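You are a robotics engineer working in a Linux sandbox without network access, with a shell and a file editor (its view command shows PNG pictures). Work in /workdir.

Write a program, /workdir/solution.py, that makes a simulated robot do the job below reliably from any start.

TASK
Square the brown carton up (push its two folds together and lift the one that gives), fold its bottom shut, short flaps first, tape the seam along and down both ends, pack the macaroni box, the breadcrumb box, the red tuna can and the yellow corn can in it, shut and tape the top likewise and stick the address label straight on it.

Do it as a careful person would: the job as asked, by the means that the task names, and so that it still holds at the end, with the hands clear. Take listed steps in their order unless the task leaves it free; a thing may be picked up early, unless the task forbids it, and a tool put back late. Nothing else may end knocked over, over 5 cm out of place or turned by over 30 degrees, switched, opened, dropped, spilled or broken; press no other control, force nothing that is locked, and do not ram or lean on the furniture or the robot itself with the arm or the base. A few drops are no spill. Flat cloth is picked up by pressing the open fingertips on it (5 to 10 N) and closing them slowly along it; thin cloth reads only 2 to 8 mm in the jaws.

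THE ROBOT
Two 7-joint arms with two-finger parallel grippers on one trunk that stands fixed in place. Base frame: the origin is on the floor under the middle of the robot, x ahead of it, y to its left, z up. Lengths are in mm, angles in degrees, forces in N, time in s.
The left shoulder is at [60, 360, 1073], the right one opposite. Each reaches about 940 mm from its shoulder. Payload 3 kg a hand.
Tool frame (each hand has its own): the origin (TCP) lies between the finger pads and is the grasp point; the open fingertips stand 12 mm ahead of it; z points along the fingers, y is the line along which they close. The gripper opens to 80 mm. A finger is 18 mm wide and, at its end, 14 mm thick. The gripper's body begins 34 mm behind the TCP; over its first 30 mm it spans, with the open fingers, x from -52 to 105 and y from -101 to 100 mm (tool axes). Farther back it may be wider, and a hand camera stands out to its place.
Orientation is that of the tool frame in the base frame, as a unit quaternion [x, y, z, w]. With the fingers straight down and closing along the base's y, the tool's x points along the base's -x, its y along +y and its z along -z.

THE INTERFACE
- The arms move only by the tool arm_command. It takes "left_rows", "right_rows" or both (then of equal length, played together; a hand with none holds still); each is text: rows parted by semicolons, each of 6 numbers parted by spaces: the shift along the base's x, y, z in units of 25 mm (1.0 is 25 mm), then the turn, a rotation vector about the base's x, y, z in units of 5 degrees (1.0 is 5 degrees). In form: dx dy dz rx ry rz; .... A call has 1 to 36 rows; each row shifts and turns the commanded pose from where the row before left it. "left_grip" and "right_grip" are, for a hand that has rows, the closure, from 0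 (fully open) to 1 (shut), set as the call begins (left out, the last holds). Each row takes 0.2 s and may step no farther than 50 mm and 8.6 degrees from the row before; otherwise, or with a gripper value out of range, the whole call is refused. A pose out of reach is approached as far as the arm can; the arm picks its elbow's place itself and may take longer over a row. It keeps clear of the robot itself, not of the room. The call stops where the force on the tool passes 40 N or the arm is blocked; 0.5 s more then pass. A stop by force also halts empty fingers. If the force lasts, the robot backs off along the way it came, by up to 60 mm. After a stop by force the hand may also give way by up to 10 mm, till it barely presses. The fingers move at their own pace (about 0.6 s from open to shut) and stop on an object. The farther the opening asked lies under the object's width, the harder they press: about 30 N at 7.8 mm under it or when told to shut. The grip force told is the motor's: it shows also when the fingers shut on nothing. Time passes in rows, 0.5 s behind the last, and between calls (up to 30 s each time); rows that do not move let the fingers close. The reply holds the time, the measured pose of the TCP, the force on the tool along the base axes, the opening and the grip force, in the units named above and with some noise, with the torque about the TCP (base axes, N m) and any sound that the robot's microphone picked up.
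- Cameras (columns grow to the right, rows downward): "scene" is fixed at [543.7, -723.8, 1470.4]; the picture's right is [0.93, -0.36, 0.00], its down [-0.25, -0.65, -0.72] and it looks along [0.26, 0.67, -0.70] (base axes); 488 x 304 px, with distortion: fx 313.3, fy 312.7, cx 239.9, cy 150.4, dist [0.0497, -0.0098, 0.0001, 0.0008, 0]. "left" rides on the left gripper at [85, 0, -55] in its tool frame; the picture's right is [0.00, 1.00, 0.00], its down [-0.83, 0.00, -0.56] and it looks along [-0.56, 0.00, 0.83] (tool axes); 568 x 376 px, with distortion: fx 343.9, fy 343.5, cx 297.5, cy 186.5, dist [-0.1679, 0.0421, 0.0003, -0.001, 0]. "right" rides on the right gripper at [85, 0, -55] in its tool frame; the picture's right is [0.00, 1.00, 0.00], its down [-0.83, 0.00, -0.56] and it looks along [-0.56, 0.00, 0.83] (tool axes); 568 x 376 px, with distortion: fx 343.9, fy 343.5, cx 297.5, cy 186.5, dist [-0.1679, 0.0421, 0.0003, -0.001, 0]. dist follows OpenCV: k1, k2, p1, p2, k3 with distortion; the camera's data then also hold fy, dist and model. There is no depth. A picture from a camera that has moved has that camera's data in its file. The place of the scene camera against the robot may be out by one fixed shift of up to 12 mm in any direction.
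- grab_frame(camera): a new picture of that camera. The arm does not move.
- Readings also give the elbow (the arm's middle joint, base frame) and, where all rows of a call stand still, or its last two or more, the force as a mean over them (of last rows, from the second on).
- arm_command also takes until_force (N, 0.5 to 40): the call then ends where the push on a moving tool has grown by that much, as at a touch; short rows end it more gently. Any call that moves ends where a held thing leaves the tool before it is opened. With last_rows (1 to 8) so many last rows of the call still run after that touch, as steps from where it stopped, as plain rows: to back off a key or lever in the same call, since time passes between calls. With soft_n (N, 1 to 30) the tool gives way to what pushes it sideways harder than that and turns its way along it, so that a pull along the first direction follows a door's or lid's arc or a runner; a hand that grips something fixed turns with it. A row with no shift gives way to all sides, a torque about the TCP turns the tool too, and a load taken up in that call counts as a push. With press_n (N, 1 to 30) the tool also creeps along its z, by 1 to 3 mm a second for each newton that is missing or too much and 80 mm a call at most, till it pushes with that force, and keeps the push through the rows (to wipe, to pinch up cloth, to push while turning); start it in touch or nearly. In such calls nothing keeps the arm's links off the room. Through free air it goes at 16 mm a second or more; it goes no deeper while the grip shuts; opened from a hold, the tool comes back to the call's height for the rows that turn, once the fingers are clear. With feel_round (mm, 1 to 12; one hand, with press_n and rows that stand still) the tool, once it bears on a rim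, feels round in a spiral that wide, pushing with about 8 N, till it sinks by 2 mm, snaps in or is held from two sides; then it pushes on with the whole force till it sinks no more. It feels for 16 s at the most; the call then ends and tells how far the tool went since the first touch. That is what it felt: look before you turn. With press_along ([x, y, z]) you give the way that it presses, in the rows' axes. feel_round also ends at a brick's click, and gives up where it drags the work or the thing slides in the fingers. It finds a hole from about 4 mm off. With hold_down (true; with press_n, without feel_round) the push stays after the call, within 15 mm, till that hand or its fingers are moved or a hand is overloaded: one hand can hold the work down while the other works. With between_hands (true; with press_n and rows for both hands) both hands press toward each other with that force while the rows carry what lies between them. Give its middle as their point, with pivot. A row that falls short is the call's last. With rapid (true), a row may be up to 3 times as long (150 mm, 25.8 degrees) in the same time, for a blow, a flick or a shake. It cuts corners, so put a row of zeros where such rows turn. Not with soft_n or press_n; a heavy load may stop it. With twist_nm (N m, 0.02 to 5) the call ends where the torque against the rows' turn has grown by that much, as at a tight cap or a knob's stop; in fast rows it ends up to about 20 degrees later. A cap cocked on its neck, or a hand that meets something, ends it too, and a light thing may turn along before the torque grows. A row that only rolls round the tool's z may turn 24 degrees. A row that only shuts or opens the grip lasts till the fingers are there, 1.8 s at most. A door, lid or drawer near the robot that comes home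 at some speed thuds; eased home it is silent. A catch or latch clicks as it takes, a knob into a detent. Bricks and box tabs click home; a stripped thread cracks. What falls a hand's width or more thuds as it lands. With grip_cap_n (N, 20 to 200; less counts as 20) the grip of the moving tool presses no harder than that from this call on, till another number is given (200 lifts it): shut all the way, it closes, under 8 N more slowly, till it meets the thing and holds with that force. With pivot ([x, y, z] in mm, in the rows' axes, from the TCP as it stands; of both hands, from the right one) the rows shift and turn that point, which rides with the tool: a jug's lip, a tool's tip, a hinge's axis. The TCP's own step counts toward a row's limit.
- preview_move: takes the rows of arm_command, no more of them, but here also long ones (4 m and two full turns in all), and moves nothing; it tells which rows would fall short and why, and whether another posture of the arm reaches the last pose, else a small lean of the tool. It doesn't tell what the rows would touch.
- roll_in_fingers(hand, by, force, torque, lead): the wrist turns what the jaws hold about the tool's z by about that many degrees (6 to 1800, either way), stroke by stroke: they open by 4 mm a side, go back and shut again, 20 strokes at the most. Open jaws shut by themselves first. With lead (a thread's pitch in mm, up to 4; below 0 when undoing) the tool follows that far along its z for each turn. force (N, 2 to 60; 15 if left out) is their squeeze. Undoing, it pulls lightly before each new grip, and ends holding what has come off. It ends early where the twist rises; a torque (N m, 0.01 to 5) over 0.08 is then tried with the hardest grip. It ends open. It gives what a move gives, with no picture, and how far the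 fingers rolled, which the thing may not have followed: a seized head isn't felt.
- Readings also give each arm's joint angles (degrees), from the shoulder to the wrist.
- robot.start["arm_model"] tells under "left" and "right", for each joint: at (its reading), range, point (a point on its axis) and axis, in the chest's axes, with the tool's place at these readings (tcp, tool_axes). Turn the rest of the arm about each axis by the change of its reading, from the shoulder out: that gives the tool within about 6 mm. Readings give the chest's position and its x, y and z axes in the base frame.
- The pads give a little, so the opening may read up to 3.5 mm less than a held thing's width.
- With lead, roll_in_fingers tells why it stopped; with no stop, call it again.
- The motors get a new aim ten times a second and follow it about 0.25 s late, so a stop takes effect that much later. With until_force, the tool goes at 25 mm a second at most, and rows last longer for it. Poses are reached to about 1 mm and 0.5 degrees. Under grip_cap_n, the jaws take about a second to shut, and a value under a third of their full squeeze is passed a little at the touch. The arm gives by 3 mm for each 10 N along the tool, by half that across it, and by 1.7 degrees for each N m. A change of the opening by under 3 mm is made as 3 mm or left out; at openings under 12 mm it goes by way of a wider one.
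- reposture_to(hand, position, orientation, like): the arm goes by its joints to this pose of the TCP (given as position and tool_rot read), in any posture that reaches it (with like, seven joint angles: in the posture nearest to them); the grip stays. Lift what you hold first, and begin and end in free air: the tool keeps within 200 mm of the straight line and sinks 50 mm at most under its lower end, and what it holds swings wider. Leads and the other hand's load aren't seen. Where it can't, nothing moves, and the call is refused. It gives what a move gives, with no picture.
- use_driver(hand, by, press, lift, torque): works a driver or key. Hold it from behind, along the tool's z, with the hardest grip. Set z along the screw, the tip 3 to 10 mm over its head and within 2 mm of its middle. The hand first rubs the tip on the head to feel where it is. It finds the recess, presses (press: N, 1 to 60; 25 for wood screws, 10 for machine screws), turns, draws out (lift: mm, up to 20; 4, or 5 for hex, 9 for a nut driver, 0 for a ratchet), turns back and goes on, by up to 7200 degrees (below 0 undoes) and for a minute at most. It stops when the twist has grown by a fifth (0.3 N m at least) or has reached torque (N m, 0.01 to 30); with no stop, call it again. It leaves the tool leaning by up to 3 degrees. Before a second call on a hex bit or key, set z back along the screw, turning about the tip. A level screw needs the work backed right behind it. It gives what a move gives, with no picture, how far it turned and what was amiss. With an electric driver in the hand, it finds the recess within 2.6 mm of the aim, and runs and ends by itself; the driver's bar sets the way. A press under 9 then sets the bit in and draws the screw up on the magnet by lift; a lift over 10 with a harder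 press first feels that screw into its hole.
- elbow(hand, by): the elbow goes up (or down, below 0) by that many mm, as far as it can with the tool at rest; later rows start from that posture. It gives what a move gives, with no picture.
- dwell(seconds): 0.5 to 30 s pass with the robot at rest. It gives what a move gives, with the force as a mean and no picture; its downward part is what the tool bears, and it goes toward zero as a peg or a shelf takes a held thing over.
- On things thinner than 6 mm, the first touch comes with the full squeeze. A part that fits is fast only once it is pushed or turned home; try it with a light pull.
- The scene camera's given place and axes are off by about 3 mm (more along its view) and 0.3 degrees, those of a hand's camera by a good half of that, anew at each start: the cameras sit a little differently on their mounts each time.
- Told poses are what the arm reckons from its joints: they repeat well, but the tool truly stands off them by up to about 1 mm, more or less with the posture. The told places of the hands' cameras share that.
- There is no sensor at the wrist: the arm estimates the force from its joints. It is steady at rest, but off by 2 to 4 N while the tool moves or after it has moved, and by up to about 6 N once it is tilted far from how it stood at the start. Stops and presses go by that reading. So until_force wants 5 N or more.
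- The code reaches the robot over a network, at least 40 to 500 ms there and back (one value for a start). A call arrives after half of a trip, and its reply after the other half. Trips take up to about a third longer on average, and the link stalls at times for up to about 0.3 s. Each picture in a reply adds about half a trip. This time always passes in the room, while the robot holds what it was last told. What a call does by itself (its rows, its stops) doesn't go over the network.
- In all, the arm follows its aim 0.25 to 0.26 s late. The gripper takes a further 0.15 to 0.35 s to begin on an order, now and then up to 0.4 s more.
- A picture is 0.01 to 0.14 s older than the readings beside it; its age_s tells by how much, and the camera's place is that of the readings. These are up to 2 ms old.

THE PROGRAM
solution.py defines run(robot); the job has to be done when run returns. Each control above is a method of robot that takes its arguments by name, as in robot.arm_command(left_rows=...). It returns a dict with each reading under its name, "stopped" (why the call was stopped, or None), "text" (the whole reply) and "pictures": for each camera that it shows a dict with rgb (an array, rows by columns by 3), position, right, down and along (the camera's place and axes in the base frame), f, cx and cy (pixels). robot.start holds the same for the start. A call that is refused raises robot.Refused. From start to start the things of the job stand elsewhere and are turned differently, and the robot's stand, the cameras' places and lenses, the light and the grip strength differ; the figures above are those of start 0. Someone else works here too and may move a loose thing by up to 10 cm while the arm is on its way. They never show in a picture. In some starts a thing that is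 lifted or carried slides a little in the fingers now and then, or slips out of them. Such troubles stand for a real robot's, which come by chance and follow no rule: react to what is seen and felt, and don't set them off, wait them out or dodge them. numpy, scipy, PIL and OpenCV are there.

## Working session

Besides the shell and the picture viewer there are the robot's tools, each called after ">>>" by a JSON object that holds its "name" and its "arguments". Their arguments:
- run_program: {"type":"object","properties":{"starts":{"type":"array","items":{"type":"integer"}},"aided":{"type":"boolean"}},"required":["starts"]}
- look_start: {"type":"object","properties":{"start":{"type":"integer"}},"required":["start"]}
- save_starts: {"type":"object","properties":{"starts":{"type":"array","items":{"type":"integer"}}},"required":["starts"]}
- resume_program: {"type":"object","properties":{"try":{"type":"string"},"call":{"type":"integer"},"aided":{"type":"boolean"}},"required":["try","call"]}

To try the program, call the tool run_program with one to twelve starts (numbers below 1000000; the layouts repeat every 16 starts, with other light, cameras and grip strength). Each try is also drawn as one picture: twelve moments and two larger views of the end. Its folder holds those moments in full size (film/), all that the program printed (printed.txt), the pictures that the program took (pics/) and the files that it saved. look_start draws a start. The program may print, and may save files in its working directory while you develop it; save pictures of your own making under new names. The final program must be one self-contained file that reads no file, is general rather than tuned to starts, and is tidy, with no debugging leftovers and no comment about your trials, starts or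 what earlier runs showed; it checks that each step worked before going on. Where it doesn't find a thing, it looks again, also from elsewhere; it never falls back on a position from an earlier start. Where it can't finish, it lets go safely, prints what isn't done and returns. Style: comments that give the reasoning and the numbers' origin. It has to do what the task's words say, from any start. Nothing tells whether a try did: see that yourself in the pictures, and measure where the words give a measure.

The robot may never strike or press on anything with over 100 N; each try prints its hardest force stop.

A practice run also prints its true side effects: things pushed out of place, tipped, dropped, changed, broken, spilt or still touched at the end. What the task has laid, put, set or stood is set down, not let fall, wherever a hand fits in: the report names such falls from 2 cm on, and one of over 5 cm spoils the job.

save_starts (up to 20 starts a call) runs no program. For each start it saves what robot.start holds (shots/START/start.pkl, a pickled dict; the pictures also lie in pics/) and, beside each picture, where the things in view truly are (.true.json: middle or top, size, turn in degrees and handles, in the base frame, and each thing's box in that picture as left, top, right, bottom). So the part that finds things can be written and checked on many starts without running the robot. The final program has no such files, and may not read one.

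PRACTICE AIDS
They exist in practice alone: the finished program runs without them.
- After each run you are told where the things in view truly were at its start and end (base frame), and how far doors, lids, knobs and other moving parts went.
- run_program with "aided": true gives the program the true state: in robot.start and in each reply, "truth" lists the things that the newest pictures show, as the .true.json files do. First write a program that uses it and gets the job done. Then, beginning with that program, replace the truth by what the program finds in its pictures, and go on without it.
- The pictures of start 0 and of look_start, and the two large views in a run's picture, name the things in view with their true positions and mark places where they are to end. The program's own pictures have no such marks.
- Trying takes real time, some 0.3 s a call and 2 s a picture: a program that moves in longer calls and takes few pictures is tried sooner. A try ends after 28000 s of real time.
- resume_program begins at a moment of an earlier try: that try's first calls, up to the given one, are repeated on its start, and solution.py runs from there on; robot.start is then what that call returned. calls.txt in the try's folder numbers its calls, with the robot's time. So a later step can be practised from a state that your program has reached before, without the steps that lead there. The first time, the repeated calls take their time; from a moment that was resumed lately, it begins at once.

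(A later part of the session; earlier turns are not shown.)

```bash
cd /workdir; cp /tmp/final_v4.py solution.py; cat src/j_job.py | sed -n 1,420p
```

```text
# How the goods are held for packing: the hand, its lean, the fingertips' depth under the top and distance
# from the middle, and how much the hand swerves to the left as it leaves.
HOLDS = {MACARONI: (R, 33, 12, 15, 0), BREADCRUMBS: (R, 33, 11, 22, 0), TUNA: (L, 28, 12, 0, 0.5), CORN: (L, 10, 12, 0, 0.5)}
# How the tape gun is held: how far ahead of the handle's middle, and the hand's lean.
GUN_GRIP, GUN_LEAN = 56, -18


def from_side(frame, hand, x, out, up, pitch, edge=-1, yaw=0):
    """The hand comes from its own side, camera on top, with the fingers pitch degrees under the level.
    out is counted from the frame toward that side."""
    return frame.tip((x, SIDE[hand] * out, up), yaw - 90 * SIDE[hand], 90 - pitch, edge=edge)


def away(pose, by, aside):
    """On the way back from a grasp: along the fingers, and a share of that to the left."""
    return shifted(backed(pose, by), aside * by * Y)


def on_handle(gun, up=0, lean=GUN_LEAN):
    """On the tape gun's handle, near the heavy roll. A weak grip would let the gun droop until the handle's
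    end meets the camera, so the hand leans that far from the start."""
    return gun.point(GUN_GRIP, 0, up), leaning(gun.yaw + 180, lean)


class Job:
    """The steps of the job, and what is known of the table."""

    def __init__(self, robot):
        self.hands, self.eyes = Hands(robot), Eyes()
        self.things = {}            # Blocks by name: the goods, and what else a hand has to keep off
        self.set_out = {}           # where goods have been set down to wait
        self.near_edge = self.left_edge = None
        self.flat = None            # the middle of the flat carton
        self.fold = None            # where its left fold is to lie for squaring
        self.work = None            # where the carton is worked on from then on: the middle of its foot
        self.carton = None          # the squared carton: the middle of its rim, x along the seam
        self.label = None
        self.gun = None             # where it lies, if that is known
        self.gun_home = None        # where the gun was taken from, before any slip

    def steps(self):
        return [('make room for the carton', self.make_room),
                ('square the carton up', self.square_up),
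                ('stand it bottom up', self.upend),
                ('fold the short bottom flaps', lambda: self.fold_short_flaps(self.crease_together, 0)),
                ('turn its seam toward the robot', self.swing_round),
                ('shut the bottom', self.shut_bottom),
                ('tape the bottom', self.tape),
                ('stand it upright', self.stand_upright),
                ('open its top wide', lambda: self.spread_long_flaps(85, 45, 0)),
                ('pack the macaroni box', self.pack_macaroni),
                ('pack the breadcrumb box', self.pack_breadcrumbs),
                ('pack the tuna can', self.pack_tuna),
                ('pack the corn can', self.pack_corn),
                ('shut the top', self.shut_top),
                ('tape the top', self.tape),
                ('stick the label on', self.stick_label)]

    # Looking

    def look(self, hand):
        return self.eyes.view(self.hands.call('grab_frame', camera=hand)['pictures'][hand], hand, self.hands)

    def view(self, hand, target, along, tilt, distance):
        """The pose from which the hand's camera looks at the target, along an azimuth and tilted from
        straight down, or more if the arm needs that. The camera is set at 34 degrees to the fingers."""
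        for tilt in range(tilt, tilt + 25, 6):
            rot = leaning(along + 180, 34 - tilt)
            pose = target - distance * (heading(along) * sind(tilt) - Z * cosd(tilt)) - rot @ CAMERA, rot
            if self.hands.reaches(hand, pose):
                break
        return pose

    def safe_height(self):
        """Over the goods, the gun and the feeder, and over the carton's flaps once it stands."""
        return (self.carton.origin[2] if self.carton else TABLE) + 150

    def from_above(self, see, *known, which=(L, R)):
        """What see makes of pictures from high over the table, taken from more places until it is sure."""
        views = []
        places = [{L: (500, 90), R: (590, -380)}, {L: (620, 0), R: (500, -520)}, {L: (560, 280), R: (650, -430)}]
        for place in places:
            self.hands.travel({h: (vec(*place[h], 1130), leaning(180)) for h in which}, self.safe_height(),
                              gaps={h: 80 for h in which})
            views += [self.look(h) for h in which]
            try:
                return see(views, *known)
            except NotSeen:
                if place is places[-1]:
                    raise

    def close_in(self, hand, see, known, hover):
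        """Take the hand to hover(place) and look from there, since someone may have moved the thing while
        the hand was on its way. Gives the thing's place."""
        for _ in range(4):
            self.hands.travel({hand: hover(known)}, self.safe_height(), gaps={hand: 80})
            try:
                seen = see([self.look(hand)], known)
                if np.linalg.norm(seen.origin - known.origin) < 12:
                    return seen
                known = seen
            except NotSeen:
                known = self.from_above(see, known, which=[hand])
        raise Trouble('what the hand went for would not stay in its place')

    def take_stock(self, views):
        """Find all that lies on the table beside the flat carton."""
        if not self.work:
            self.near_edge, self.left_edge = see_table(views)
        self.set_flat(see_flat(views, self.flat))
        for name in SIZES:
            hidden = name == BREADCRUMBS and self.things[MACARONI].origin[2] > TABLE + 10
            if not hidden:
                self.things[name] = see_goods(views, name, self.things.get(name))
        self.gun, self.label = see_gun(views, self.gun), see_label(views, self.label)
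        self.things['gun'] = Block(self.gun.moved(93, -15, -29), (310, 60, 58))
        self.things['tape roll'] = Block(self.gun.moved(*ROLL - 29 * Z), (110, 110, 58), cylinder=True)
        self.things['feeder'] = Block(self.label.moved(72, 0, -75), (145, 120, 76))

    def set_flat(self, flat):
        self.flat = flat
        self.things['flat'] = Block(flat, (2 * FLAP + WALL, LENGTH + WIDTH, 12))

    def look_at_carton(self, which=(L, R), along=45):
        target = self.carton.point(10, 0, -45)
        self.hands.travel({h: self.view(h, target, -along * SIDE[h], 40, 460) for h in which},
                          self.carton.origin[2] + 170, gaps={h: 80 for h in which})
        for hand in which:
            self.hands.unwind(hand, 25)
        return [self.look(h) for h in which]

    def check_carton(self, long_flaps, short_flaps, which=(L, R), sides=(45, 30, 60)):
        """Measure where the carton stands, and make sure that its flaps stand at about these angles."""
        for along in sides:
            views = self.look_at_carton(which, along)
            try:
                self.carton = see_carton(views, self.carton, long_flaps, short_flaps)
                return views
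            except NotSeen:
                if along == sides[-1]:
                    raise

    def park(self, hand):
        middle = self.work.origin[1] if self.work else -100
        return vec(520, middle + 340 * SIDE[hand], 1100), leaning(180)

    def travel_alone(self, hand, pose, gap=80):
        """One hand goes to work while the other gets out of its way."""
        other = L if hand == R else R
        self.hands.travel({hand: pose, other: self.park(other)}, self.safe_height(), gaps={hand: gap})

    def let_go(self):
        """Put back what a hand still holds, and take both hands up out of the way."""
        hands = self.hands
        hands.settle((L, R))
        for hand in (R, L):
            with suppress(Trouble, hands.robot.Refused):
                if hand in hands.holds:
                    width, pose = hands.holds[hand]
                    hands.put(hand, pose, self.safe_height(), width + 14)
            with suppress(Trouble, hands.robot.Refused):
                hands.grip(hand, max(hands.gap(hand), 20))
                hands.meets(hand, backed(hands.aim[hand], 30))
            with suppress(Trouble, hands.robot.Refused):
                hands.travel({hand: self.park(hand)}, self.safe_height())

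    @contextmanager
    def attempt(self):
        """Moves whose outcome is looked at afterwards anyway: if one is stopped, the hands just let go."""
        try:
            yield
        except Stopped:
            self.let_go()

    # Moving the goods

    def clearance(self, points, but, also=()):
        return min(thing.distance(points) for thing in [*also, *(t for name, t in self.things.items() if name not in but)])

    def fits(self, hand, pose, gap, but, aside=0, also=()):
        """Whether the hand gets down to this pose and away again, with a few mm to spare."""
        for p in (pose, away(pose, 30, aside), away(pose, 90, aside), shifted(away(pose, 90, aside), 50 * Z)):
            points = hand_points(p, gap)
            if points[:, 2].min() < TABLE + 2 or self.clearance(points, but, also) < 3:
                return False
        return all(self.hands.reaches(hand, shifted(p, 3 * unit(pose[0] - SHOULDER[hand])))
                   for p in (pose, away(pose, 90, aside)))

    def still_there(self, hand, name):
        """Take a close look, since someone may have moved the thing while the hand was on its way."""
        thing = self.things[name]
        with suppress(NotSeen):
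            seen = see_goods([self.look(hand)], name, thing)
            if np.linalg.norm(seen.origin - thing.origin) < 8 and abs(seen.turned_from(thing)) < 8:
                self.things[name] = seen
                return True
        self.things[name] = self.from_above(see_goods, name, thing)
        return False

    def pick(self, hand, name, choose, aside=0):
        """Take a thing, or tell that there is no way to. choose() gives the grasp for where it lies now, as
        Block.grasp takes it."""
        hands = self.hands
        for _ in range(6):
            thing, grasp = self.things[name], choose()
            if not grasp:
                return False
            self.travel_alone(hand, away(thing.grasp(*grasp), 90, aside))
            if not self.still_there(hand, name):
                continue
            pose = self.things[name].grasp(grasp[0] + self.things[name].turned_from(thing), *grasp[1:])
            hands.move(hand, away(pose, 35, aside), gap=thing.size[1] + 16)
            if hands.take_hold(hand, pose, thing.size[1]):
                with suppress(Slipped):
                    hands.move(hand, shifted(pose, 8 * Z), shifted(away(pose, 80, aside), 8 * Z), step=20)
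                    return True
            hands.move(hand, hands.aim[hand], away(pose, 90, aside), gap=thing.size[1] + 16)
        raise Trouble('could not take hold of the ' + name)

    def shift_goods(self, hand, name, spots):
        """Move a thing to the first of these places that the hand can take it to."""
        hands, gap, depth = self.hands, SIZES[name][1] + 16, SIZES[name][2] / 2 - 1
        plan = []

        def cameras(thing):
            return (90, 105, 75, 120, 60, 150, 30, 180, 0, -30, 210) if thing.cylinder else (thing.yaw, thing.yaw + 180)

        def grasps(thing):
            """Leaning, rolling and gripping a box's near end all add to the reach, but rolled pads lie askew."""
            far = [(45, 0)] if thing.cylinder else [(35, -18), (45, -18), (45, 20 - thing.size[0] / 2)]
            for roll in (0,) if thing.cylinder else (0, -5, 5, -10, 10, -15, 15):
                for (lean, along), camera in product([(0, 0), (12, 0), (24, 0), (35, 0)] + far, cameras(thing)):
                    yield camera, lean, roll, depth, along

        def gets_down(pose):
            return self.fits(hand, pose, gap, [name]) and all(
                self.clearance(hand_points(shifted(pose, up * Z), gap), [name]) > 3 for up in (40, 80, 120))

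        def choose():
            thing = self.things[name]
            for grasp in grasps(thing):
                if self.fits(hand, thing.grasp(*grasp), gap, [name]):
                    for goal in map(thing.at, spots):
                        for pose in (goal.grasp(camera, *grasp[1:]) for camera in cameras(goal)):
                            if gets_down(pose):
                                plan[:] = goal, pose
                                return grasp

        self.set_out.pop(name, None)
        for _ in range(5):
            if not self.pick(hand, name, choose):
                self.slide_goods(hand, name, spots)
            else:
                try:
                    hands.put(hand, plan[1], self.safe_height(), gap - 2)
                    self.things[name] = self.set_out[name] = plan[0]
                    hands.move(hand, backed(hands.aim[hand], 70), step=25)
                except Slipped:
                    self.things[name] = self.from_above(see_goods, name)
            if self.waits(name):
                return
        raise Trouble('found no way to move the ' + name)

    def waits(self, name):
        return name in self.set_out and np.linalg.norm(self.things[name].origin - self.set_out[name].origin) < 8

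    def slide_goods(self, to_hand, name, spots):
        """Slide a thing that can't be gripped, with the fingertips on its top: it holds to them better than
        to the table. A can goes straight to one of the spots if it can; else the thing goes toward a shoulder
        and into the open. Leaning by 45 degrees, the hand reaches farthest. A box is touched beyond its
        middle if possible, so that it doesn't tip over its near edge."""
        hands, thing = self.hands, self.things[name]

        def on_top(beyond, hand, along, swerve, lean, by=0, up=0):
            reach = Frame(thing.point(along, 0, 0) + by, azimuth(thing.origin - SHOULDER[hand]) + swerve)
            return reach.tip((beyond, 0, thing.size[2] + up), 0, lean, edge=-1)

        def room(by):
            outline = thing.outline() + by
            return min(self.clearance(outline, [name]), outline[:, 0].min() - self.near_edge + 8,
                       self.left_edge - outline[:, 1].max() + 8)

        moves = [heading(a) * length for a in range(0, 360, 15) for length in (20, 35, 50, 65)]
        moves.sort(key=lambda by: np.linalg.norm(thing.origin + by - SHOULDER[to_hand]) - min(room(by), 25))
        straight = [spot.origin - thing.origin for spot in spots if thing.distance(spot.origin[None]) < 80]
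        moves = [by for by in (straight if thing.cylinder else []) + moves if min(room(0.6 * by), room(by)) > 8]
        beyond, along = ([0], [0]) if thing.cylinder else ((8, 2, -4), (0, -20, 20))
        touches = product(beyond, (to_hand, L if to_hand == R else R), along, (0, -20, 20, -40, 40, -60), (45, 35, 20, 8))
        ways = ((touch, by) for touch in touches if self.fits(touch[1], on_top(*touch), 0, [name])
                for by in moves[:20] if self.fits(touch[1], on_top(*touch, by), 0, [name]))
        touch, by = next(ways, (None, None))
        if touch is None:
            raise Trouble('the %s is out of reach' % name)
        hand = touch[1]
        self.travel_alone(hand, backed(on_top(*touch), 90))
        if self.still_there(hand, name):
            goal, thing = thing.at(Frame(thing.origin + by, thing.yaw)), self.things[name]
            by = goal.origin - thing.origin
            # Aimed this much too low, the arm presses with about 13 N; it is softer far out, where the boxes
            # lie. A lighter press or a faster pull lets the fingertips slip.
            low = -7 if thing.cylinder else -11
            hands.move(hand, on_top(*touch, 0, 12), gap=0)
            hands.move(hand, on_top(*touch, 0, low), step=6)
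            hands.move(hand, on_top(*touch, by, low), step=2)
            self.things[name] = goal
            if thing.cylinder and any(np.allclose(spot.origin, goal.origin) for spot in spots):
                self.set_out[name] = goal
            hands.move(hand, on_top(*touch, by, 20), backed(on_top(*touch, by, 20), 70), step=25)
            hands.grip(hand, 80)
            self.still_there(hand, name)

    def make_room(self):
        """Bring the flat carton to where both hands reach all round it, and the goods to where they can
        still be taken once the carton stands in front of them. A fresh look decides each move."""
        self.from_above(self.take_stock)
        if not self.work:
            self.choose_places()
        # Behind the right end of the flat carton there is room for one box only, so they are stacked.
        stack = [self.work.moved(160, y, 0, 90) for y in (-145, -155, -165)]
        for _ in range(14):
            can = self.can_to_move()
            beside = [self.things[name] for name in BOXES if self.things[name].origin[0] < stack[0].origin[0] - 10]
            left = min([self.fold.origin[1]] + [thing.outline()[:, 1].min() - 10 for thing in beside
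                                                if thing.origin[1] > self.flat.origin[1]])
            goal = Frame((self.work.origin[0], left - 185, TABLE))
            lower, upper = (self.things[name] for name in BOXES)
            with self.attempt():
                if can:
                    self.shift_goods(L, *can)
                elif np.linalg.norm(self.flat.origin - goal.origin) > 6 or abs(self.flat.yaw) > 2.5:
                    self.slide_flat(goal)
                elif np.linalg.norm(lower.origin - stack[1].origin) > 20:
                    self.shift_goods(R, BREADCRUMBS, stack)
                elif upper.origin[2] < TABLE + 10:
                    self.shift_goods(R, MACARONI, [lower.moved(0, 0, lower.size[2])])
                else:
                    return
            self.from_above(self.take_stock)
        raise Trouble('the things would not stay in their places')

    def choose_places(self):
        """The carton stays as far right as it lies, away from the feeder, with its flaps ending just over the
        table's edge, where a hand can get low."""
        x, roll = self.near_edge + 120, self.things['tape roll'].outline()[:, 1].max()
        fold = max(self.flat.origin[1] + 185, -160)         # the left hand reaches no farther
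        # At first the right hand needs 45 mm between the flat carton, 370 mm wide, and the tape roll.
        self.fold = Frame((x, max(fold, roll + 415), TABLE))
        # Later the left hand has to reach down into the carton, and the cans need table beside it.
        self.work = Frame((x, max(max(fold, roll + 370) - LENGTH / 2, min(-175, self.left_edge - 230)), TABLE))

    def can_to_move(self):
        """A can that has to move, and places for it. One that has no good place yet may wait for its turn,
        unless it is in the way; then the other one has to give up its place."""
        cans = sorted(CANS, key=lambda name: -self.things[name].origin[1])
        strays = [name for name in cans if not (self.waits(name) or self.stands_well(name, self.things[name], 0))]
        urgent = any(self.in_the_way(self.things[name], 0) for name in strays)
        for name in strays + [name for name in cans if urgent and name not in strays]:
            spots = self.good_spots(name)
            if spots:
                return name, spots
        if urgent:
            raise Trouble('there is no room for the cans')

    def in_the_way(self, can, spare):
        """Of the wall that swings over the left fold in squaring, or of the hand that pushes there."""
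        x, y, _ = can.origin - self.work.origin
        return (x < 170 and y < LENGTH / 2 + 80 + spare or
                can.distance(hand_points(self.on_left_fold(-12, 1), 48)) < 4 + spare / 2)

    def stands_well(self, name, thing, spare):
        """Whether a thing can stay where it is until it is taken for packing."""
        if not self.carton and self.in_the_way(thing, spare):
            return False
        rim = self.carton or self.work.moved(0, 0, UPRIGHT_RIM - TABLE)
        return bool(self.packing_grasp(name, thing, rim, 6 + spare))

    def good_spots(self, name):
        """Free places for a thing to wait in, the best first: beside the carton, on the side of its hand.
        Only the tuna can is low enough to stand under the left hand's camera, so it leaves the table's front
        to the corn."""
        thing, side = self.things[name], SIDE[HOLDS[name][0]]
        best = vec(self.near_edge + (38 if name == CORN else 128), self.work.origin[1] + side * 240, TABLE)
        ys = np.arange(self.left_edge - 32, self.work.origin[1] - 300, -10)
        grid = [Frame((x, y, TABLE), 90) for x in self.near_edge + np.arange(38, 300, 15) for y in ys
                if side * (y - self.work.origin[1]) > 150]
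        grid.sort(key=lambda spot: np.linalg.norm((spot.origin - best) * (1, 2, 0)))
        free = (spot for spot in grid if self.clearance(thing.at(spot).outline(), [name, 'flat']) > 30)
        return list(islice((spot for spot in free if self.stands_well(name, thing.at(spot), 6)), 8))

    def slide_flat(self, goal):
        """Slide and turn the flat carton by two fingertips on its middle. It only turns with them while it
        slides, so it makes a detour toward the robot."""
        hands, flat = self.hands, self.flat
        self.travel_alone(R, self.view(R, flat.point(25, 0, 0), 0, 25, 370))
        flat = see_flat([self.look(R)], flat)
        hands.travel({R: flat.tip((0, 0, 30), 180)}, TABLE + 100)
        if hands.meets(R, flat.tip((0, 0, 0), 180), force=6):
            press = hands.aim[R][0][2] - 12 - TABLE - 5
            pulled = Frame((goal.origin[0] - min(5 * abs(flat.yaw), 40), flat.origin[1], TABLE), 0.4 * flat.yaw)
            hands.move(R, *(f.tip((0, 0, press), 180) for f in (flat, pulled, goal)), step=15, swing=3)
            self.set_flat(goal)
        hands.shift(R, 30 * Z)

    # Setting the carton up

    def square_up(self):
        """Push the folds together and lift the right one, which gives; then bend the carton well past
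        square, since the creases spring back by a third."""
        for _ in range(3):
            if self.lift_fold():
                break
            self.make_room()
        else:
            raise Trouble('the fold would not rise')
        del self.things['flat']
        for seconds in (10, 20, 30):
            with self.attempt():
                self.bend_past_square(seconds)
            self.carton = self.fold.moved(2, -111, WIDTH + 2 * CARD)
            with suppress(NotSeen):
```

```bash
cd /workdir; sed -n 420,1028p src/j_job.py
```

```text
            with suppress(NotSeen):
                self.carton = see_tube(self.look_at_carton(), self.carton)
                if abs(self.carton.shear) < 6:
                    return
                self.fold = self.carton.moved(-2, 111 + WIDTH / 2 * sind(self.carton.shear), -WIDTH - 2 * CARD)
        raise Trouble('it would not stay square')

    def on_left_fold(self, push, up):
        return self.fold.tip((-8, -push, up), 90, -1.5, edge=-1)

    def on_right_fold(self, angle, push=0, lower=0):
        """The right fold swings round the far end of the lower long wall. The fingers touch it this much
        above their tips; past square, the tips lie on the short wall, as far from the fold."""
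        radius = WIDTH - lower * (angle > 90)
        out, up = -radius * cosd(angle), radius * sind(angle) - lower * (angle <= 90)
        return self.fold.tip((0, out - LENGTH + push, 3.8 + up), 90, edge=1)

    def lift_fold(self):
        """Open the flat carton to 60 degrees between both hands, and tell whether it came along."""
        hands, right = self.hands, self.on_right_fold
        self.fold = self.flat.moved(0, 185, 0)

        def left(push):
            return self.on_left_fold(push, low)

        def give_up():
            hands.follow({h: [shifted(hands.aim[h], 50 * Z)] for h in (L, R)})
            return False

        # The left fold is so thin that the fingertips have to pass a mm over the table, so they feel for it:
        # at 6 mm a second, since the table doesn't give.
        hands.travel({L: self.on_left_fold(-7, 20), R: right(2, -7, -50)}, TABLE + 150, gaps={L: 48, R: 48})
        hands.meets(L, self.on_left_fold(-7, -8), force=8, step=1.2)
        low = hands.aim[L][0][2] - self.on_left_fold(-7, 0)[0][2] + 1
        if low > 5 or hands.meets(R, right(2, -7)):
            return give_up()
        # 14 mm too far on each side, the arms press with 25 N, enough for the fingertips to lift by.
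        hands.follow({L: [left(-7), left(14)], R: [right(2, -7), right(2, 14)]}, step=4)
        angles = [*range(4, 25, 2), *range(27, 61, 3)]
        pushes = np.interp(angles, [8, 25, 40], [14, 3, 0])
        hands.follow({L: [left(push) for push in pushes], R: [right(*a) for a in zip(angles, pushes)]}, step=10)
        # Its springing back holds the right hand 5 mm off its aim.
        if np.linalg.norm(hands.pose(R)[0] - hands.aim[R][0]) < 2.8:
            return give_up()
        # The right hand now passes over the tape roll, so the carton can go back toward it.
        self.fold = self.fold.moved(0, min(0, self.work.origin[1] + LENGTH / 2 - self.fold.origin[1]), 0)
        hands.follow({L: [left(0)], R: [right(60)]}, step=6)
        hands.wait(3)
        hands.move(R, *(right(angle, -7) for angle in range(54, 10, -6)))
        return True

    def bend_past_square(self, seconds):
        """The carton stays ajar by about 20 degrees. The left fingers go in from the table's edge and hold
        the lowest flap down, while the right ones push the short wall on until it stops, at 135 degrees."""
        hands, right = self.hands, self.on_right_fold

        def pin(x, up):
            return self.fold.tip((x, -WIDTH, up), 180, -60, edge=1)

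        hands.travel({L: pin(-156, 7.5), R: right(14, -8, 10)}, self.safe_height(), gaps={L: 60, R: 48})
        hands.move(L, pin(-112, 6.5), step=10)
        hands.move(L, pin(-112, -2.5), step=3)
        hands.move(R, *(right(angle, 0, 15) for angle in [*range(18, 127, 6), 130, 132, 134, 136]), step=20)
        hands.wait(seconds)
        hands.move(R, *(right(angle, -5, 15) for angle in range(132, 55, -8)))
        hands.move(L, pin(-112, 6.5), pin(-165, 7.5), step=20)

    def quarter_turn(self, start, half, grip, roll, goal):
        """Clamp the carton between the fingertips of both hands and tip it forward by 90 degrees.

        start and goal lie under its middle, half is half its size, grip is (x, z) from its middle and
        roll is the hands' turn at the start, chosen so that they stay over the things on the table.
        """
        hands = self.hands

        def poses(angle, out, lift=0):
            share = angle / 90
            foot = Frame(start.origin + share * (goal.origin - start.origin), start.yaw * (1 - share))
            middle = foot.point(0, 0, lift + half[0] * sind(angle) + half[2] * cosd(angle))
            both = {}
            for h in (L, R):
                rot = foot.rot @ turn(Y, angle + roll) @ leaning(-90 * SIDE[h], 65)
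                touch = middle + foot.rot @ turn(Y, angle) @ vec(grip[0], SIDE[h] * (half[1] + out), grip[1])
                both[h] = touch - 12 * rot[:, 2] - 9 * rot[:, 0], rot
            return both

        def follow(*stages, **options):
            hands.follow({h: [poses(*stage)[h] for stage in stages] for h in (L, R)}, **options)

        hands.travel(poses(0, 16), TABLE + 260, gaps={L: 36, R: 36})
        # Aimed 4 mm into the carton, each hand presses with about 6 N; it weighs 1 N.
        follow((0, -4), step=5)
        follow(*((angle, -4, 15) for angle in range(0, 91, 6)), step=20)
        follow((90, -4), step=5)
        if hands.pose(L)[0][1] - hands.pose(R)[0][1] < hands.aim[L][0][1] - hands.aim[R][0][1] + 3:
            raise Slipped('the carton was no longer between the hands')
        follow((90, 14), (90, 14, 45), (90, 40, 70), step=15)
        hands.travel({h: (hands.aim[h][0], leaning(-90 * SIDE[h], 65)) for h in (L, R)}, TABLE + 120)

    def upend(self):
        goal = self.work.moved(-18, 0, 0)
        self.quarter_turn(self.carton.moved(0, 0, -WIDTH - 2 * CARD),
                          (FLAP + WALL / 2 + 1, LENGTH / 2 + CARD, WIDTH / 2 + CARD), (-24, 42), -40, goal)
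        self.carton = goal.moved(0, 0, UPENDED_RIM - TABLE, -90)
        self.check_carton(0, 0)

    def fold_short_flaps(self, crease, long_flaps):
        """Crease the short flaps, and again unless both are seen to stay down."""
        for _ in range(3):
            with self.attempt():
                crease()
            self.check_carton(long_flaps, 74)
            self.travel_alone(R, self.view(R, self.carton.point(0, 0, -60), self.carton.yaw - 90, 0, 300))
            if shows_short_flaps_down(self.look(R), self.carton):
                return
        raise Trouble('the short flaps would not stay down')

    def crease_together(self):
        """Fold both short flaps in at once, so that the light carton isn't pushed away, and hold them
        past shut until the creases have set. The hands' bodies stay outside the upright long flaps."""
        hands, hinges = self.hands, self.carton.moved(0, 0, -CARD, 90)

        def poses(inward, up, pitch):
            return {h: from_side(hinges, h, 0, LENGTH / 2 - inward, up, pitch) for h in (L, R)}

        def follow(*stages, **options):
            hands.follow({h: [poses(*stage)[h] for stage in stages] for h in (L, R)}, **options)

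        hands.travel(poses(-40, 45, 22), TABLE + 300, gaps={L: 50, R: 50})
        follow((-15, 45, 22))
        follow((-4, 45, 22), (12, 44, 22), (24, 38, 22), (26, 20, 25), (24, 4, 28), (21, -9, 32), (19, -12, 35),
               (17, -17, 40), step=6)
        hands.wait(20)
        follow((20, 30, 30), (-30, 50, 30), step=15)

    def drag_carton(self, goal, long_flaps, short_flaps):
        """Slide and turn the standing carton by its right long flap, until it is seen at the goal."""
        hands = self.hands

        def pinch(frame):
            out, up = on_flap(angle, 41, 2)
            return frame.tip((0, -WIDTH / 2 - out, up), 180, 0, angle)

        for _ in range(4):
            self.check_carton(long_flaps, short_flaps)
            start = self.carton
            if abs(start.yaw - goal.yaw) < 5 and np.linalg.norm(start.origin - goal.origin) < 15:
                return
            angle = start.right_flap if long_flaps else 0
            with self.attempt():
                self.travel_alone(R, backed(pinch(start), 60), gap=30)
                hands.move(R, pinch(start))
                if hands.grip(R, 0) > 1:
                    way = map(Frame, np.linspace(start.origin, goal.origin, 16), np.linspace(start.yaw, goal.yaw, 16))
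                    hands.move(R, *map(pinch, way))
                    self.carton = goal
                hands.grip(R, 30)
                hands.move(R, backed(hands.aim[R], 60))
        raise Trouble('the carton did not follow the hand')

    def swing_round(self):
        """The hands can then come at both long flaps from the sides, and the gun can run along the seam
        toward the robot."""
        self.drag_carton(self.work.moved(0, 0, UPENDED_RIM - TABLE), 0, 77)

    def spread_long_flaps(self, angle, stays, short_flaps):
        """Bend both long flaps outward, out of the hands' way; a good half of the angle stays. The hands go in
        back to back, leaning apart, since each wrist's housing stands 130 mm out toward the other."""
        hands = self.hands

        def poses(out, up):
            return {h: self.carton.tip((0, SIDE[h] * (WIDTH / 2 + out), up), 90 * SIDE[h], -20, edge=1) for h in (L, R)}

        def follow(*stages, **options):
            hands.follow({h: [poses(*stage)[h] for stage in stages] for h in (L, R)}, **options)

        for _ in range(3):
            with self.attempt():
                hands.travel(poses(70, 130), self.carton.origin[2] + 140, gaps={L: 50, R: 50})
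                follow((-14, 100), (-14, 58))
                follow(*(on_flap(-a, 58, 0) for a in np.linspace(5, angle, 8)), step=8)
                hands.wait(3)
                follow(*(on_flap(-a, 58, -6) for a in (60, 40, 20)), (30, 120))
            with suppress(NotSeen):
                self.check_carton(-stays, short_flaps)
                return
        raise Trouble('the long flaps would not stay spread')

    def shut_bottom(self):
        self.spread_long_flaps(65, 33, 77)
        self.shut_long_flaps(-42)

    def on_long_flap(self, hand, angle, off=CARD):
        """On the outer face of the hand's own long flap, the left hand nearer the robot. The hand steepens as
        it sinks, and then bears with its lower edge. Where the crease resists most, the fingertips rub toward
        the hinge: that presses the light carton onto the table instead of pushing it away."""
        pitch = np.interp(angle, [60, 85], [15, 36])
        edge = 1 if angle < pitch else -1
        out, up = on_flap(angle, np.interp(angle, [-30, -10, 50], [61, 74, 56]) + 9 * edge, off)
        return from_side(self.carton, hand, -45 if hand == L else 70, WIDTH / 2 + out, up, pitch, edge)

    def shut_long_flaps(self, spread):
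        """Fold the long flaps over the short ones. The left hand is left holding both down."""
        hands, carton, push = self.hands, self.carton, self.on_long_flap
        # The open right fingers keep both short flaps down until the left long flap is well over them; under
        # 40 degrees it would jam on their edges.
        hands.travel({L: from_side(carton, L, -45, 175, 60, 15), R: from_side(carton, R, 0, 3, 130, 55)},
                     self.safe_height(), gaps={L: 80, R: 80})
        hands.follow({L: [push(L, spread, 15)], R: [from_side(carton, R, 0, 3, 55, 55)]})
        hands.move(R, from_side(carton, R, 0, 3, -13, 55), step=10)
        hands.move(L, *(push(L, angle) for angle in range(spread + 2, 61, 5)), step=8)
        hands.move(R, from_side(carton, R, 0, 22, 27, 55), from_side(carton, R, 0, 28, 120, 55), step=20)
        hands.move(L, *(push(L, angle) for angle in range(64, 101, 4)), step=8)
        hands.move(R, from_side(carton, R, 70, 170, 130, 30), push(R, spread, 15), gap=0)
        hands.move(R, *(push(R, angle) for angle in [*range(spread + 2, 95, 5), 95]), step=10)
        hands.move(L, *(push(L, angle) for angle in range(90, 44, -9)), push(L, 45, 25), step=15)
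        self.hold_shut()

    def shut_again(self):
        """Creased long flaps spring back to about 50 degrees when they are let go untaped."""
        hands, push = self.hands, self.on_long_flap
        hands.travel({L: push(L, 45, 25), R: push(R, 40, 15)}, self.safe_height(), gaps={L: 80, R: 0})
        hands.move(R, *(push(R, angle) for angle in range(40, 96, 5)), step=10)
        self.hold_shut()

    def across_seam(self, angle, up=0):
        """The left hand at the near end, one finger on each long flap once its own has come down to 90."""
        out, high = on_flap(angle, 55)
        return from_side(self.carton, L, -70, WIDTH / 2 + out - 20, high + up, 40, yaw=40)

    def hold_shut(self):
        """The left hand takes over from the right one. Aimed 12 mm too low, it presses with about 18 N and
        so holds the carton still."""
        hands, carton, hold = self.hands, self.carton, self.across_seam
        hands.move(L, hold(45, 30), gap=62)
        hands.move(L, *(hold(angle) for angle in range(45, 91, 5)), hold(90, -12), step=8)
        hands.move(R, from_side(carton, R, 70, 26, 30, 36), from_side(carton, R, 70, 120, 80, 30), step=20)

    # Taping

    def tape(self):
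        """Tape the seam that the left hand holds shut, and again if the strip doesn't show all along."""
        hands, self.gun_home = self.hands, None
        for _ in range(3):
            # Seen square-on, the two ends show best where they are.
            self.check_carton(90, 90, [R], sides=(90, 75, 45))
            holding = hands.aim[L]
            self.carry_gun(self.gun_to_carton)
            hands.move(L, holding)          # any stop on the way has ended its push
            self.gun = None
            with suppress(Stopped, Slipped):
                self.run_gun()
            try:
                self.carry_gun(self.gun_to_home)
            except Trouble as trouble:
                if R in hands.holds:
                    raise
                print('The tape gun fell and was not put back: %s.' % trouble)
            hands.move(L, shifted(hands.aim[L], 85 * Z), from_side(self.carton, L, -10, 130, 85, 22), step=20)
            with suppress(NotSeen):
                views = self.check_carton(90, 90)
                self.travel_alone(R, self.carton.tip((LENGTH / 2 + 55, 0, 45), 0, 20))
                views.append(self.look(R))
                hands.travel({R: self.view(R, self.carton.point(-LENGTH / 2, 0, -20), 0, 55, 250)}, self.safe_height())
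                if shows_tape(views + [self.look(R)], self.carton):
                    return
            self.shut_again()
        raise Trouble('the tape would not go on')

    def carry_gun(self, way):
        """Carry the gun by way(), and take it up again from wherever it lies if it slips."""
        for _ in range(4):
            with suppress(Slipped):
                if R in self.hands.holds or self.take_gun():
                    return way()
            self.gun = None
        raise Trouble('could not keep hold of the tape gun')

    def take_gun(self):
        hands = self.hands
        self.gun = self.close_in(R, see_gun, self.gun or self.find_gun(), lambda gun: on_handle(gun, 100, 0))
< truncated lines 282-337 >
... hands, home, start = self.hands, self.gun_home, gun.moved(0, 0, 35 * sind(gun.pitch))
        # Any farther out or to the right, the arm could not hold it upright.
        goal = Frame((self.near_edge + 55, max(home.origin[1] + 20, -600), GUN_AXIS + 6), -5)

        def raised(frame, angle, camera):
            """The gun's far end, 283 mm from the grip, stays on the table. The hand leans toward it."""
            place = frame.point(248 - 283 * cosd(angle) + 29 * sind(angle), 0, 283 * sind(angle) + 29 * cosd(angle) - 29)
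            return place, leaning(frame.yaw + camera, np.clip(angle - 20, 0, 50) * cosd(camera))

        camera = next((camera for camera in (180, 0) if self.fits_on_gun(raised(start, 0, camera))), None)
        if camera is None:
            return self.slide_gun(gun)
        hands.travel({R: shifted(raised(start, 0, camera), 40 * Z)}, self.safe_height(), gaps={R: 50})
        if hands.meets(R, raised(start, 0, camera)):
            return self.slide_gun(gun)
        hands.grip(R, 18)
        hands.move(R, *(raised(start, angle, camera) for angle in range(10, 61, 10)), step=20)
        # The pads' friction holds the gun up to 15 degrees off plumb, so the last 40 of the lean decide its side.
        camera += 180 * (abs(gun.roll) > 90)
        over = raised(goal, 80, camera)[0] + 60 * Z
        hands.travel({R: (over, raised(goal, 30, camera)[1])}, TABLE + 380)
        hands.move(R, (over, raised(goal, 80, camera)[1]), swing=4)
        hands.move(R, *(raised(goal, angle, camera) for angle in range(80, -1, -5)), step=15)

    def beside_carton(self, gun):
        """The gun lifted, and moved left to the end of the free table. It is carried flat and low wherever it
        can be: it is heavy, and a high fall may leave it lying so that it can't be taken again."""
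        boxes = [self.things[name].outline()[:, 1].min() for name in BOXES if name in self.things]
        free = min([self.carton.origin[1] - WIDTH / 2] + boxes) - max(gun.point(x, 0, 0)[1] for x in (0, 236))
        return shifted(on_handle(gun, 35), max(0, free - 120) * Y)      # the hand spans 101 mm to that side

    def gun_to_carton(self):
        self.hands.move(R, self.beside_carton(self.gun), step=25)
        self.hands.travel({R: self.roller(160, 45, 80)}, self.safe_height())

    def gun_to_home(self):
        self.hands.travel({R: self.beside_carton(self.gun_home)}, self.safe_height())
        self.hands.put(R, on_handle(self.gun_home), TABLE, 60)
        self.gun = self.gun_home
        self.hands.shift(R, 150 * Z)

    def roller(self, x, up, tilt, twist=0):
        """The hand's pose that puts the gun's roller at this place over the seam. The handle is tilted up
        from the level toward the robot; the hand is twisted on by itself."""
        gun = self.carton.rot @ turn(Y, tilt - 90) @ leaning(90, 90)
        return (self.carton.point(x, 0, up) - gun @ vec(GUN_GRIP - ROLLER[0], ROLLER[1], 0),
                gun @ turn(Z, twist) @ turn(Y, GUN_LEAN))

    def run_gun(self):
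        """Run the gun's roller up the far end, along the seam and down the near end. The
        strip breaks off half way down a wall, 52 mm from the rim, so it begins and ends just short of that."""
        hands, carton = self.hands, self.carton

        def roll(*stages, **options):
            hands.move(R, *(self.roller(*stage) for stage in stages), **options)

        roll((140, -42, 86), step=30)
        # The tape needs 3.5 N to stick, at which the handle pries weak jaws open. They bear more the farther
        # they are pried, so the hand keeps twisting all the way up the wall.
        hands.heard = ''
        roll((125, -42, 86), (118, -42, 86), (118, -42, 86, 9), step=5, swing=3)
        # They would not push the roller over the far corner either, so it passes high and comes down behind it.
        roll((118, 3, 86, 12), (117, 14, 86, 9), (116, 23, 86, 4), (105, 23, 86), (100, 14, 85), (70, 12, 80),
             step=6, swing=3)
        if 'rip' not in hands.heard:
            return roll((75, 40, 80), (160, 60, 80))
        # The tape now holds the far end, and the left hand makes way for the gun.
        hands.move(L, from_side(carton, L, -70, 0, 30, 40, yaw=40), from_side(carton, L, -50, 60, 30, 22),
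                   from_side(carton, L, -10, 55, 20, 22), gap=80)
        hands.move(L, from_side(carton, L, -10, 55, -8, 22), step=6)
        roll((-20, 11, 70), (-104, 10, 45), step=12)
        # Round the near corner the roller keeps its distance, or it would stay on top. Then the handle is
        # laid nearly level, so that the wall pushes along it and pries less.
        roll(*((-111 - 21 * sind(a), 1 + 10 * cosd(a), 45 - a / 10) for a in (20, 45, 70, 90)),
             (-131, -7, 35), (-119, -11, 28), (-119, -15, 10), (-119, -45, 10), step=6, swing=4)
        # Drawn away, the tape tears off. The handle rises again, or the wrist would come too near the shoulder.
        roll((-135, -45, 35), (-160, -45, 55), (-205, -35, 65), (-205, 100, 70), step=20)

    def stand_upright(self):
        half = vec(LENGTH / 2 + CARD, WIDTH / 2 + CARD, (UPENDED_RIM + CARD - TABLE) / 2)
        between = self.work.moved(-25, 0, 0)
        self.quarter_turn(self.carton.moved(0, 0, TABLE - UPENDED_RIM), half, (-30, 60), -55, between)
        self.quarter_turn(between, half[::-1], (-3, 42), -90, self.work)
        self.carton = self.work.moved(0, 0, UPRIGHT_RIM - TABLE)
        self.check_carton(0, 0)

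    # Packing

    def place_open_carton(self, goal):
        """Bring the open carton to the goal, unless it is seen there already."""
        self.drag_carton(goal, -45, 0)
        self.things.update(open_carton(self.carton))

    def packing_grasp(self, name, thing, rim, spare=0):
        """A grasp that holds the thing the way that it has to be held inside the carton, or None."""
        hand, lean, depth, along, aside = HOLDS[name]
        cameras = range(0, 360, 15) if thing.cylinder else (thing.yaw, thing.yaw + 180)
        carton = open_carton(rim).values()
        for roll in (0,) if spare else (0, -4, 4, -8, 8):
            for camera in sorted(cameras, key=lambda camera: abs(wrapped(camera + 90 * SIDE[hand]))):
                grasp = camera, lean, roll, depth, along
                if self.fits(hand, thing.grasp(*grasp), thing.size[1] + 16 + spare, [name, 'flat'], aside, carton):
                    return grasp

    def take(self, name):
        """Take a thing for packing. Where it can't be held that way it is moved to a better place first,
        and if it has got close to the carton, the carton makes way for that."""
        hand, aside = HOLDS[name][0], HOLDS[name][-1]
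        for _ in range(3):
            if self.pick(hand, name, lambda: self.packing_grasp(name, self.things[name], self.carton), aside):
                return
            home, spots = self.carton, self.good_spots(name)
            if 0 < SIDE[hand] * (self.things[name].origin[1] - home.origin[1]) < 200:
                aside_places = (home.moved(0, -SIDE[hand] * by, 0) for by in (120, 90, 60, 30))
                self.place_open_carton(next((place for place in aside_places if self.clearance(
                    open_carton(place)['carton'].outline(), open_carton(place)) > 10), home))
            self.shift_goods(hand, name, spots)
            self.place_open_carton(home)
        raise Trouble('found no way to take the ' + name)

    def pack(self, name, y, lay, colour, height, least):
        """Take a thing, bring it in at this y and lay it down. It counts as packed when at least so many
        square mm of its colour show inside, at the height of its top."""
        hands, (hand, lean) = self.hands, HOLDS[name][:2]

        def at(x, up, roll=0):
            """By the fingertips' x and height in the carton, and their roll toward its far end."""
            return self.carton.tip((x, y, up), -90 * SIDE[hand], lean, SIDE[hand] * roll)

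        for _ in range(3):
            self.place_open_carton(self.carton)
            with self.attempt():
                self.take(name)
                with suppress(Slipped):
                    # The hand's body is only 18 mm shorter than the carton, so it goes in rolled, one end
                    # after the other, each well clear of its flap's edge.
                    hands.travel({hand: at(14, 125, 12)}, self.safe_height())
                    hands.move(hand, at(14, 70, 12), step=20)
                    if hands.meets(hand, at(14, 45, 12), at(3, 35, 12), at(3, 5, 12), at(0, -10, 0)):
                        hands.move(hand, at(14, 125, 12), step=15)
                        raise Stopped('the hand met a flap')
                    lay(at)
                *aside, up = hands.aim[hand][0] - at(0, 0)[0]
                if up < 120 and np.hypot(*aside) < 40:      # still inside: it has to come straight out
                    hands.move(hand, at(0, max(up, -10)), at(0, 130), step=15)
            self.travel_alone(hand, self.view(hand, self.carton.point(0, 0, -60), 90 * SIDE[hand], 0, 300))
            if area_inside(self.look(hand), self.carton, colour, height) > least:
                del self.things[name]
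                return
            self.things[name] = self.from_above(see_goods, name)
        raise Trouble('the %s did not get into the carton' % name)

    def pack_macaroni(self):
        """The hand only reaches the carton's middle, and its camera needs it to lean. Rolled, it stands
        the box on an edge farther along, so that it comes to lie on the inner flap; the opening fingers
        then push it to the far end."""
        hands = self.hands

        def lay(at):
            hands.meets(R, at(12, -40, 12), at(23, -56, 22), force=12)
            hands.grip(R, 80)
            hands.move(R, at(20, -45, 18), at(0, -40, 0), step=8)
            for _ in range(3):
                hands.move(R, at(-10, -48, -8), gap=0, step=4)
                in_the_way = hands.meets(R, at(-10, -66, -8), at(0, -68, 0), force=12)
                hands.grip(R, 80)
                if not in_the_way:
                    break
            hands.grip(R, 60)

        self.pack(MACARONI, 30, lay, 'blue', 44, 1500)

    def pack_breadcrumbs(self):
        def lay(at):
            self.hands.meets(R, at(-3, -77), force=12)
            self.hands.grip(R, 62)

        self.pack(BREADCRUMBS, 30, lay, 'orange', 34, 800)

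    def pack_can(self, name, y, least):
        """The cans go on the breadcrumb box; lower down, the hand could not set them side by side. Each
        lid shows as 2400 square mm of grey."""
        top = SIZES[BREADCRUMBS][2] + SIZES[name][2]

        def lay(at):
            self.hands.meets(L, at(-3, top - WALL - 12), force=12)
            self.hands.grip(L, 68)

        self.pack(name, y - 5 * sind(HOLDS[name][1]), lay, 'grey', top, least)

    def pack_tuna(self):
        self.pack_can(TUNA, -27, 1200)

    def pack_corn(self):
        self.pack_can(CORN, 37, 3400)

    def shut_top(self):
        self.fold_short_flaps(self.crease_in_turn, -45)
        self.shut_long_flaps(-57)

    def crease_in_turn(self):
        """The goods now weigh the carton down, so one hand can crease the short flaps in turn."""
        hands = self.hands

        def push(end, angle, off=CARD):
            out, up = on_flap(angle, np.interp(angle, [0, 50], [71, 55]), off)      # rubbing, as on the long flaps
            roll = np.interp(angle, [0, 45], [-10, 0]) if end > 0 else 0      # adds to the reach
            return self.carton.tip((end * (LENGTH / 2 + out + 14), -5, up - CARD), 90, 35, roll, edge=-1)

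        for end, short_flaps in ((1, (0, 0)), (-1, (70, 0))):
            self.check_carton(-45, short_flaps)
            self.travel_alone(R, push(end, 0, 14), gap=0)
            hands.move(R, *(push(end, angle) for angle in range(0, 111, 5)), step=10)
            hands.wait(15)
            hands.move(R, *(push(end, angle, 10) for angle in range(100, 30, -12)), shifted(push(end, 30, 10), 45 * Z))

    # The label

    def stick_label(self):
        """Lay the label along the seam on the left half of the top, and measure how it lies."""
        for _ in range(3):
            with self.attempt():
                self.lay_label(self.carton.moved(0, 35, CARD))
            views = self.check_carton(90, 90)
            with suppress(NotSeen):
                label = see_label(views, self.carton.moved(-LABEL[0] / 2, 35, 0))
                if np.linalg.norm(label.point(LABEL[0] / 2, 0, 0) - self.carton.origin) < 70:
                    askew = wrapped(label.yaw - self.carton.yaw, 180)
                    if abs(askew) > 5:
                        raise Trouble('it lies %.0f degrees askew' % askew)
                    return
        raise Trouble('the label did not come off its feeder')

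    def lay_label(self, top):
        """Pinch the label's free end, peel it off, and lay it down with its middle on top."""
        hands = self.hands

        def pinch(frame, x, up):
            """The jaws one over the other, pointing 42 degrees down: the body then clears the table."""
            return frame.tip((x, 0, up), 90, 0, -48)

        def swung(angle, radius):
            """Round the label's far edge, which touches first and stays put."""
            return pinch(top, LABEL[0] / 2 - radius * cosd(angle), radius * sind(angle))

        def dab(x, up, out=0):
            return from_side(top, R, x, out, up, 38)

        hands.travel({R: self.park(R)}, self.safe_height())
        self.label = self.close_in(L, see_label, self.label,
                                   lambda label: self.view(L, label.point(50, 0, 0), label.yaw, 38, 200))
        hands.travel({L: pinch(self.label, -20, 10)}, UPRIGHT_RIM + 100, gaps={L: 40})
        hands.move(L, pinch(self.label, 15, 2), step=10)
        # The pinch tilts the stiff free end into line with the fingers, so the hand rises as they shut.
        hands.grip(L, 18)
        hands.move(L, pinch(self.label, 19, 20), step=4)
        hands.grip(L, 0)
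        hands.move(L, pinch(self.label, -5, 42), step=6)
        hands.move(L, pinch(self.label, -85, 100), step=10)
        hands.travel({L: swung(52, 115)}, UPRIGHT_RIM + 130)
        hands.move(L, swung(52, 104), swung(40, 103.5), swung(25, 102.5), swung(11, 99), step=5)
        # The right fingertips press the far end on, so that the label stays when the left ones slide off it.
        # 24 mm off its middle, the hands' bodies pass each other.
        hands.travel({R: dab(42, 25, 24)}, UPRIGHT_RIM + 120, gaps={R: 0})
        hands.move(R, dab(42, -5, 24), step=6)
        hands.grip(L, 12)
        hands.move(L, backed(hands.aim[L], 30), step=3)
        hands.move(L, backed(hands.aim[L], 90))
        hands.travel({L: self.park(L)}, UPRIGHT_RIM + 120)
        for last, x in ((42, 0), (0, -40)):
            hands.move(R, dab(last, 40), dab(x, 40))
            hands.move(R, dab(x, -5), step=8)
        hands.move(R, dab(-40, 40))
```

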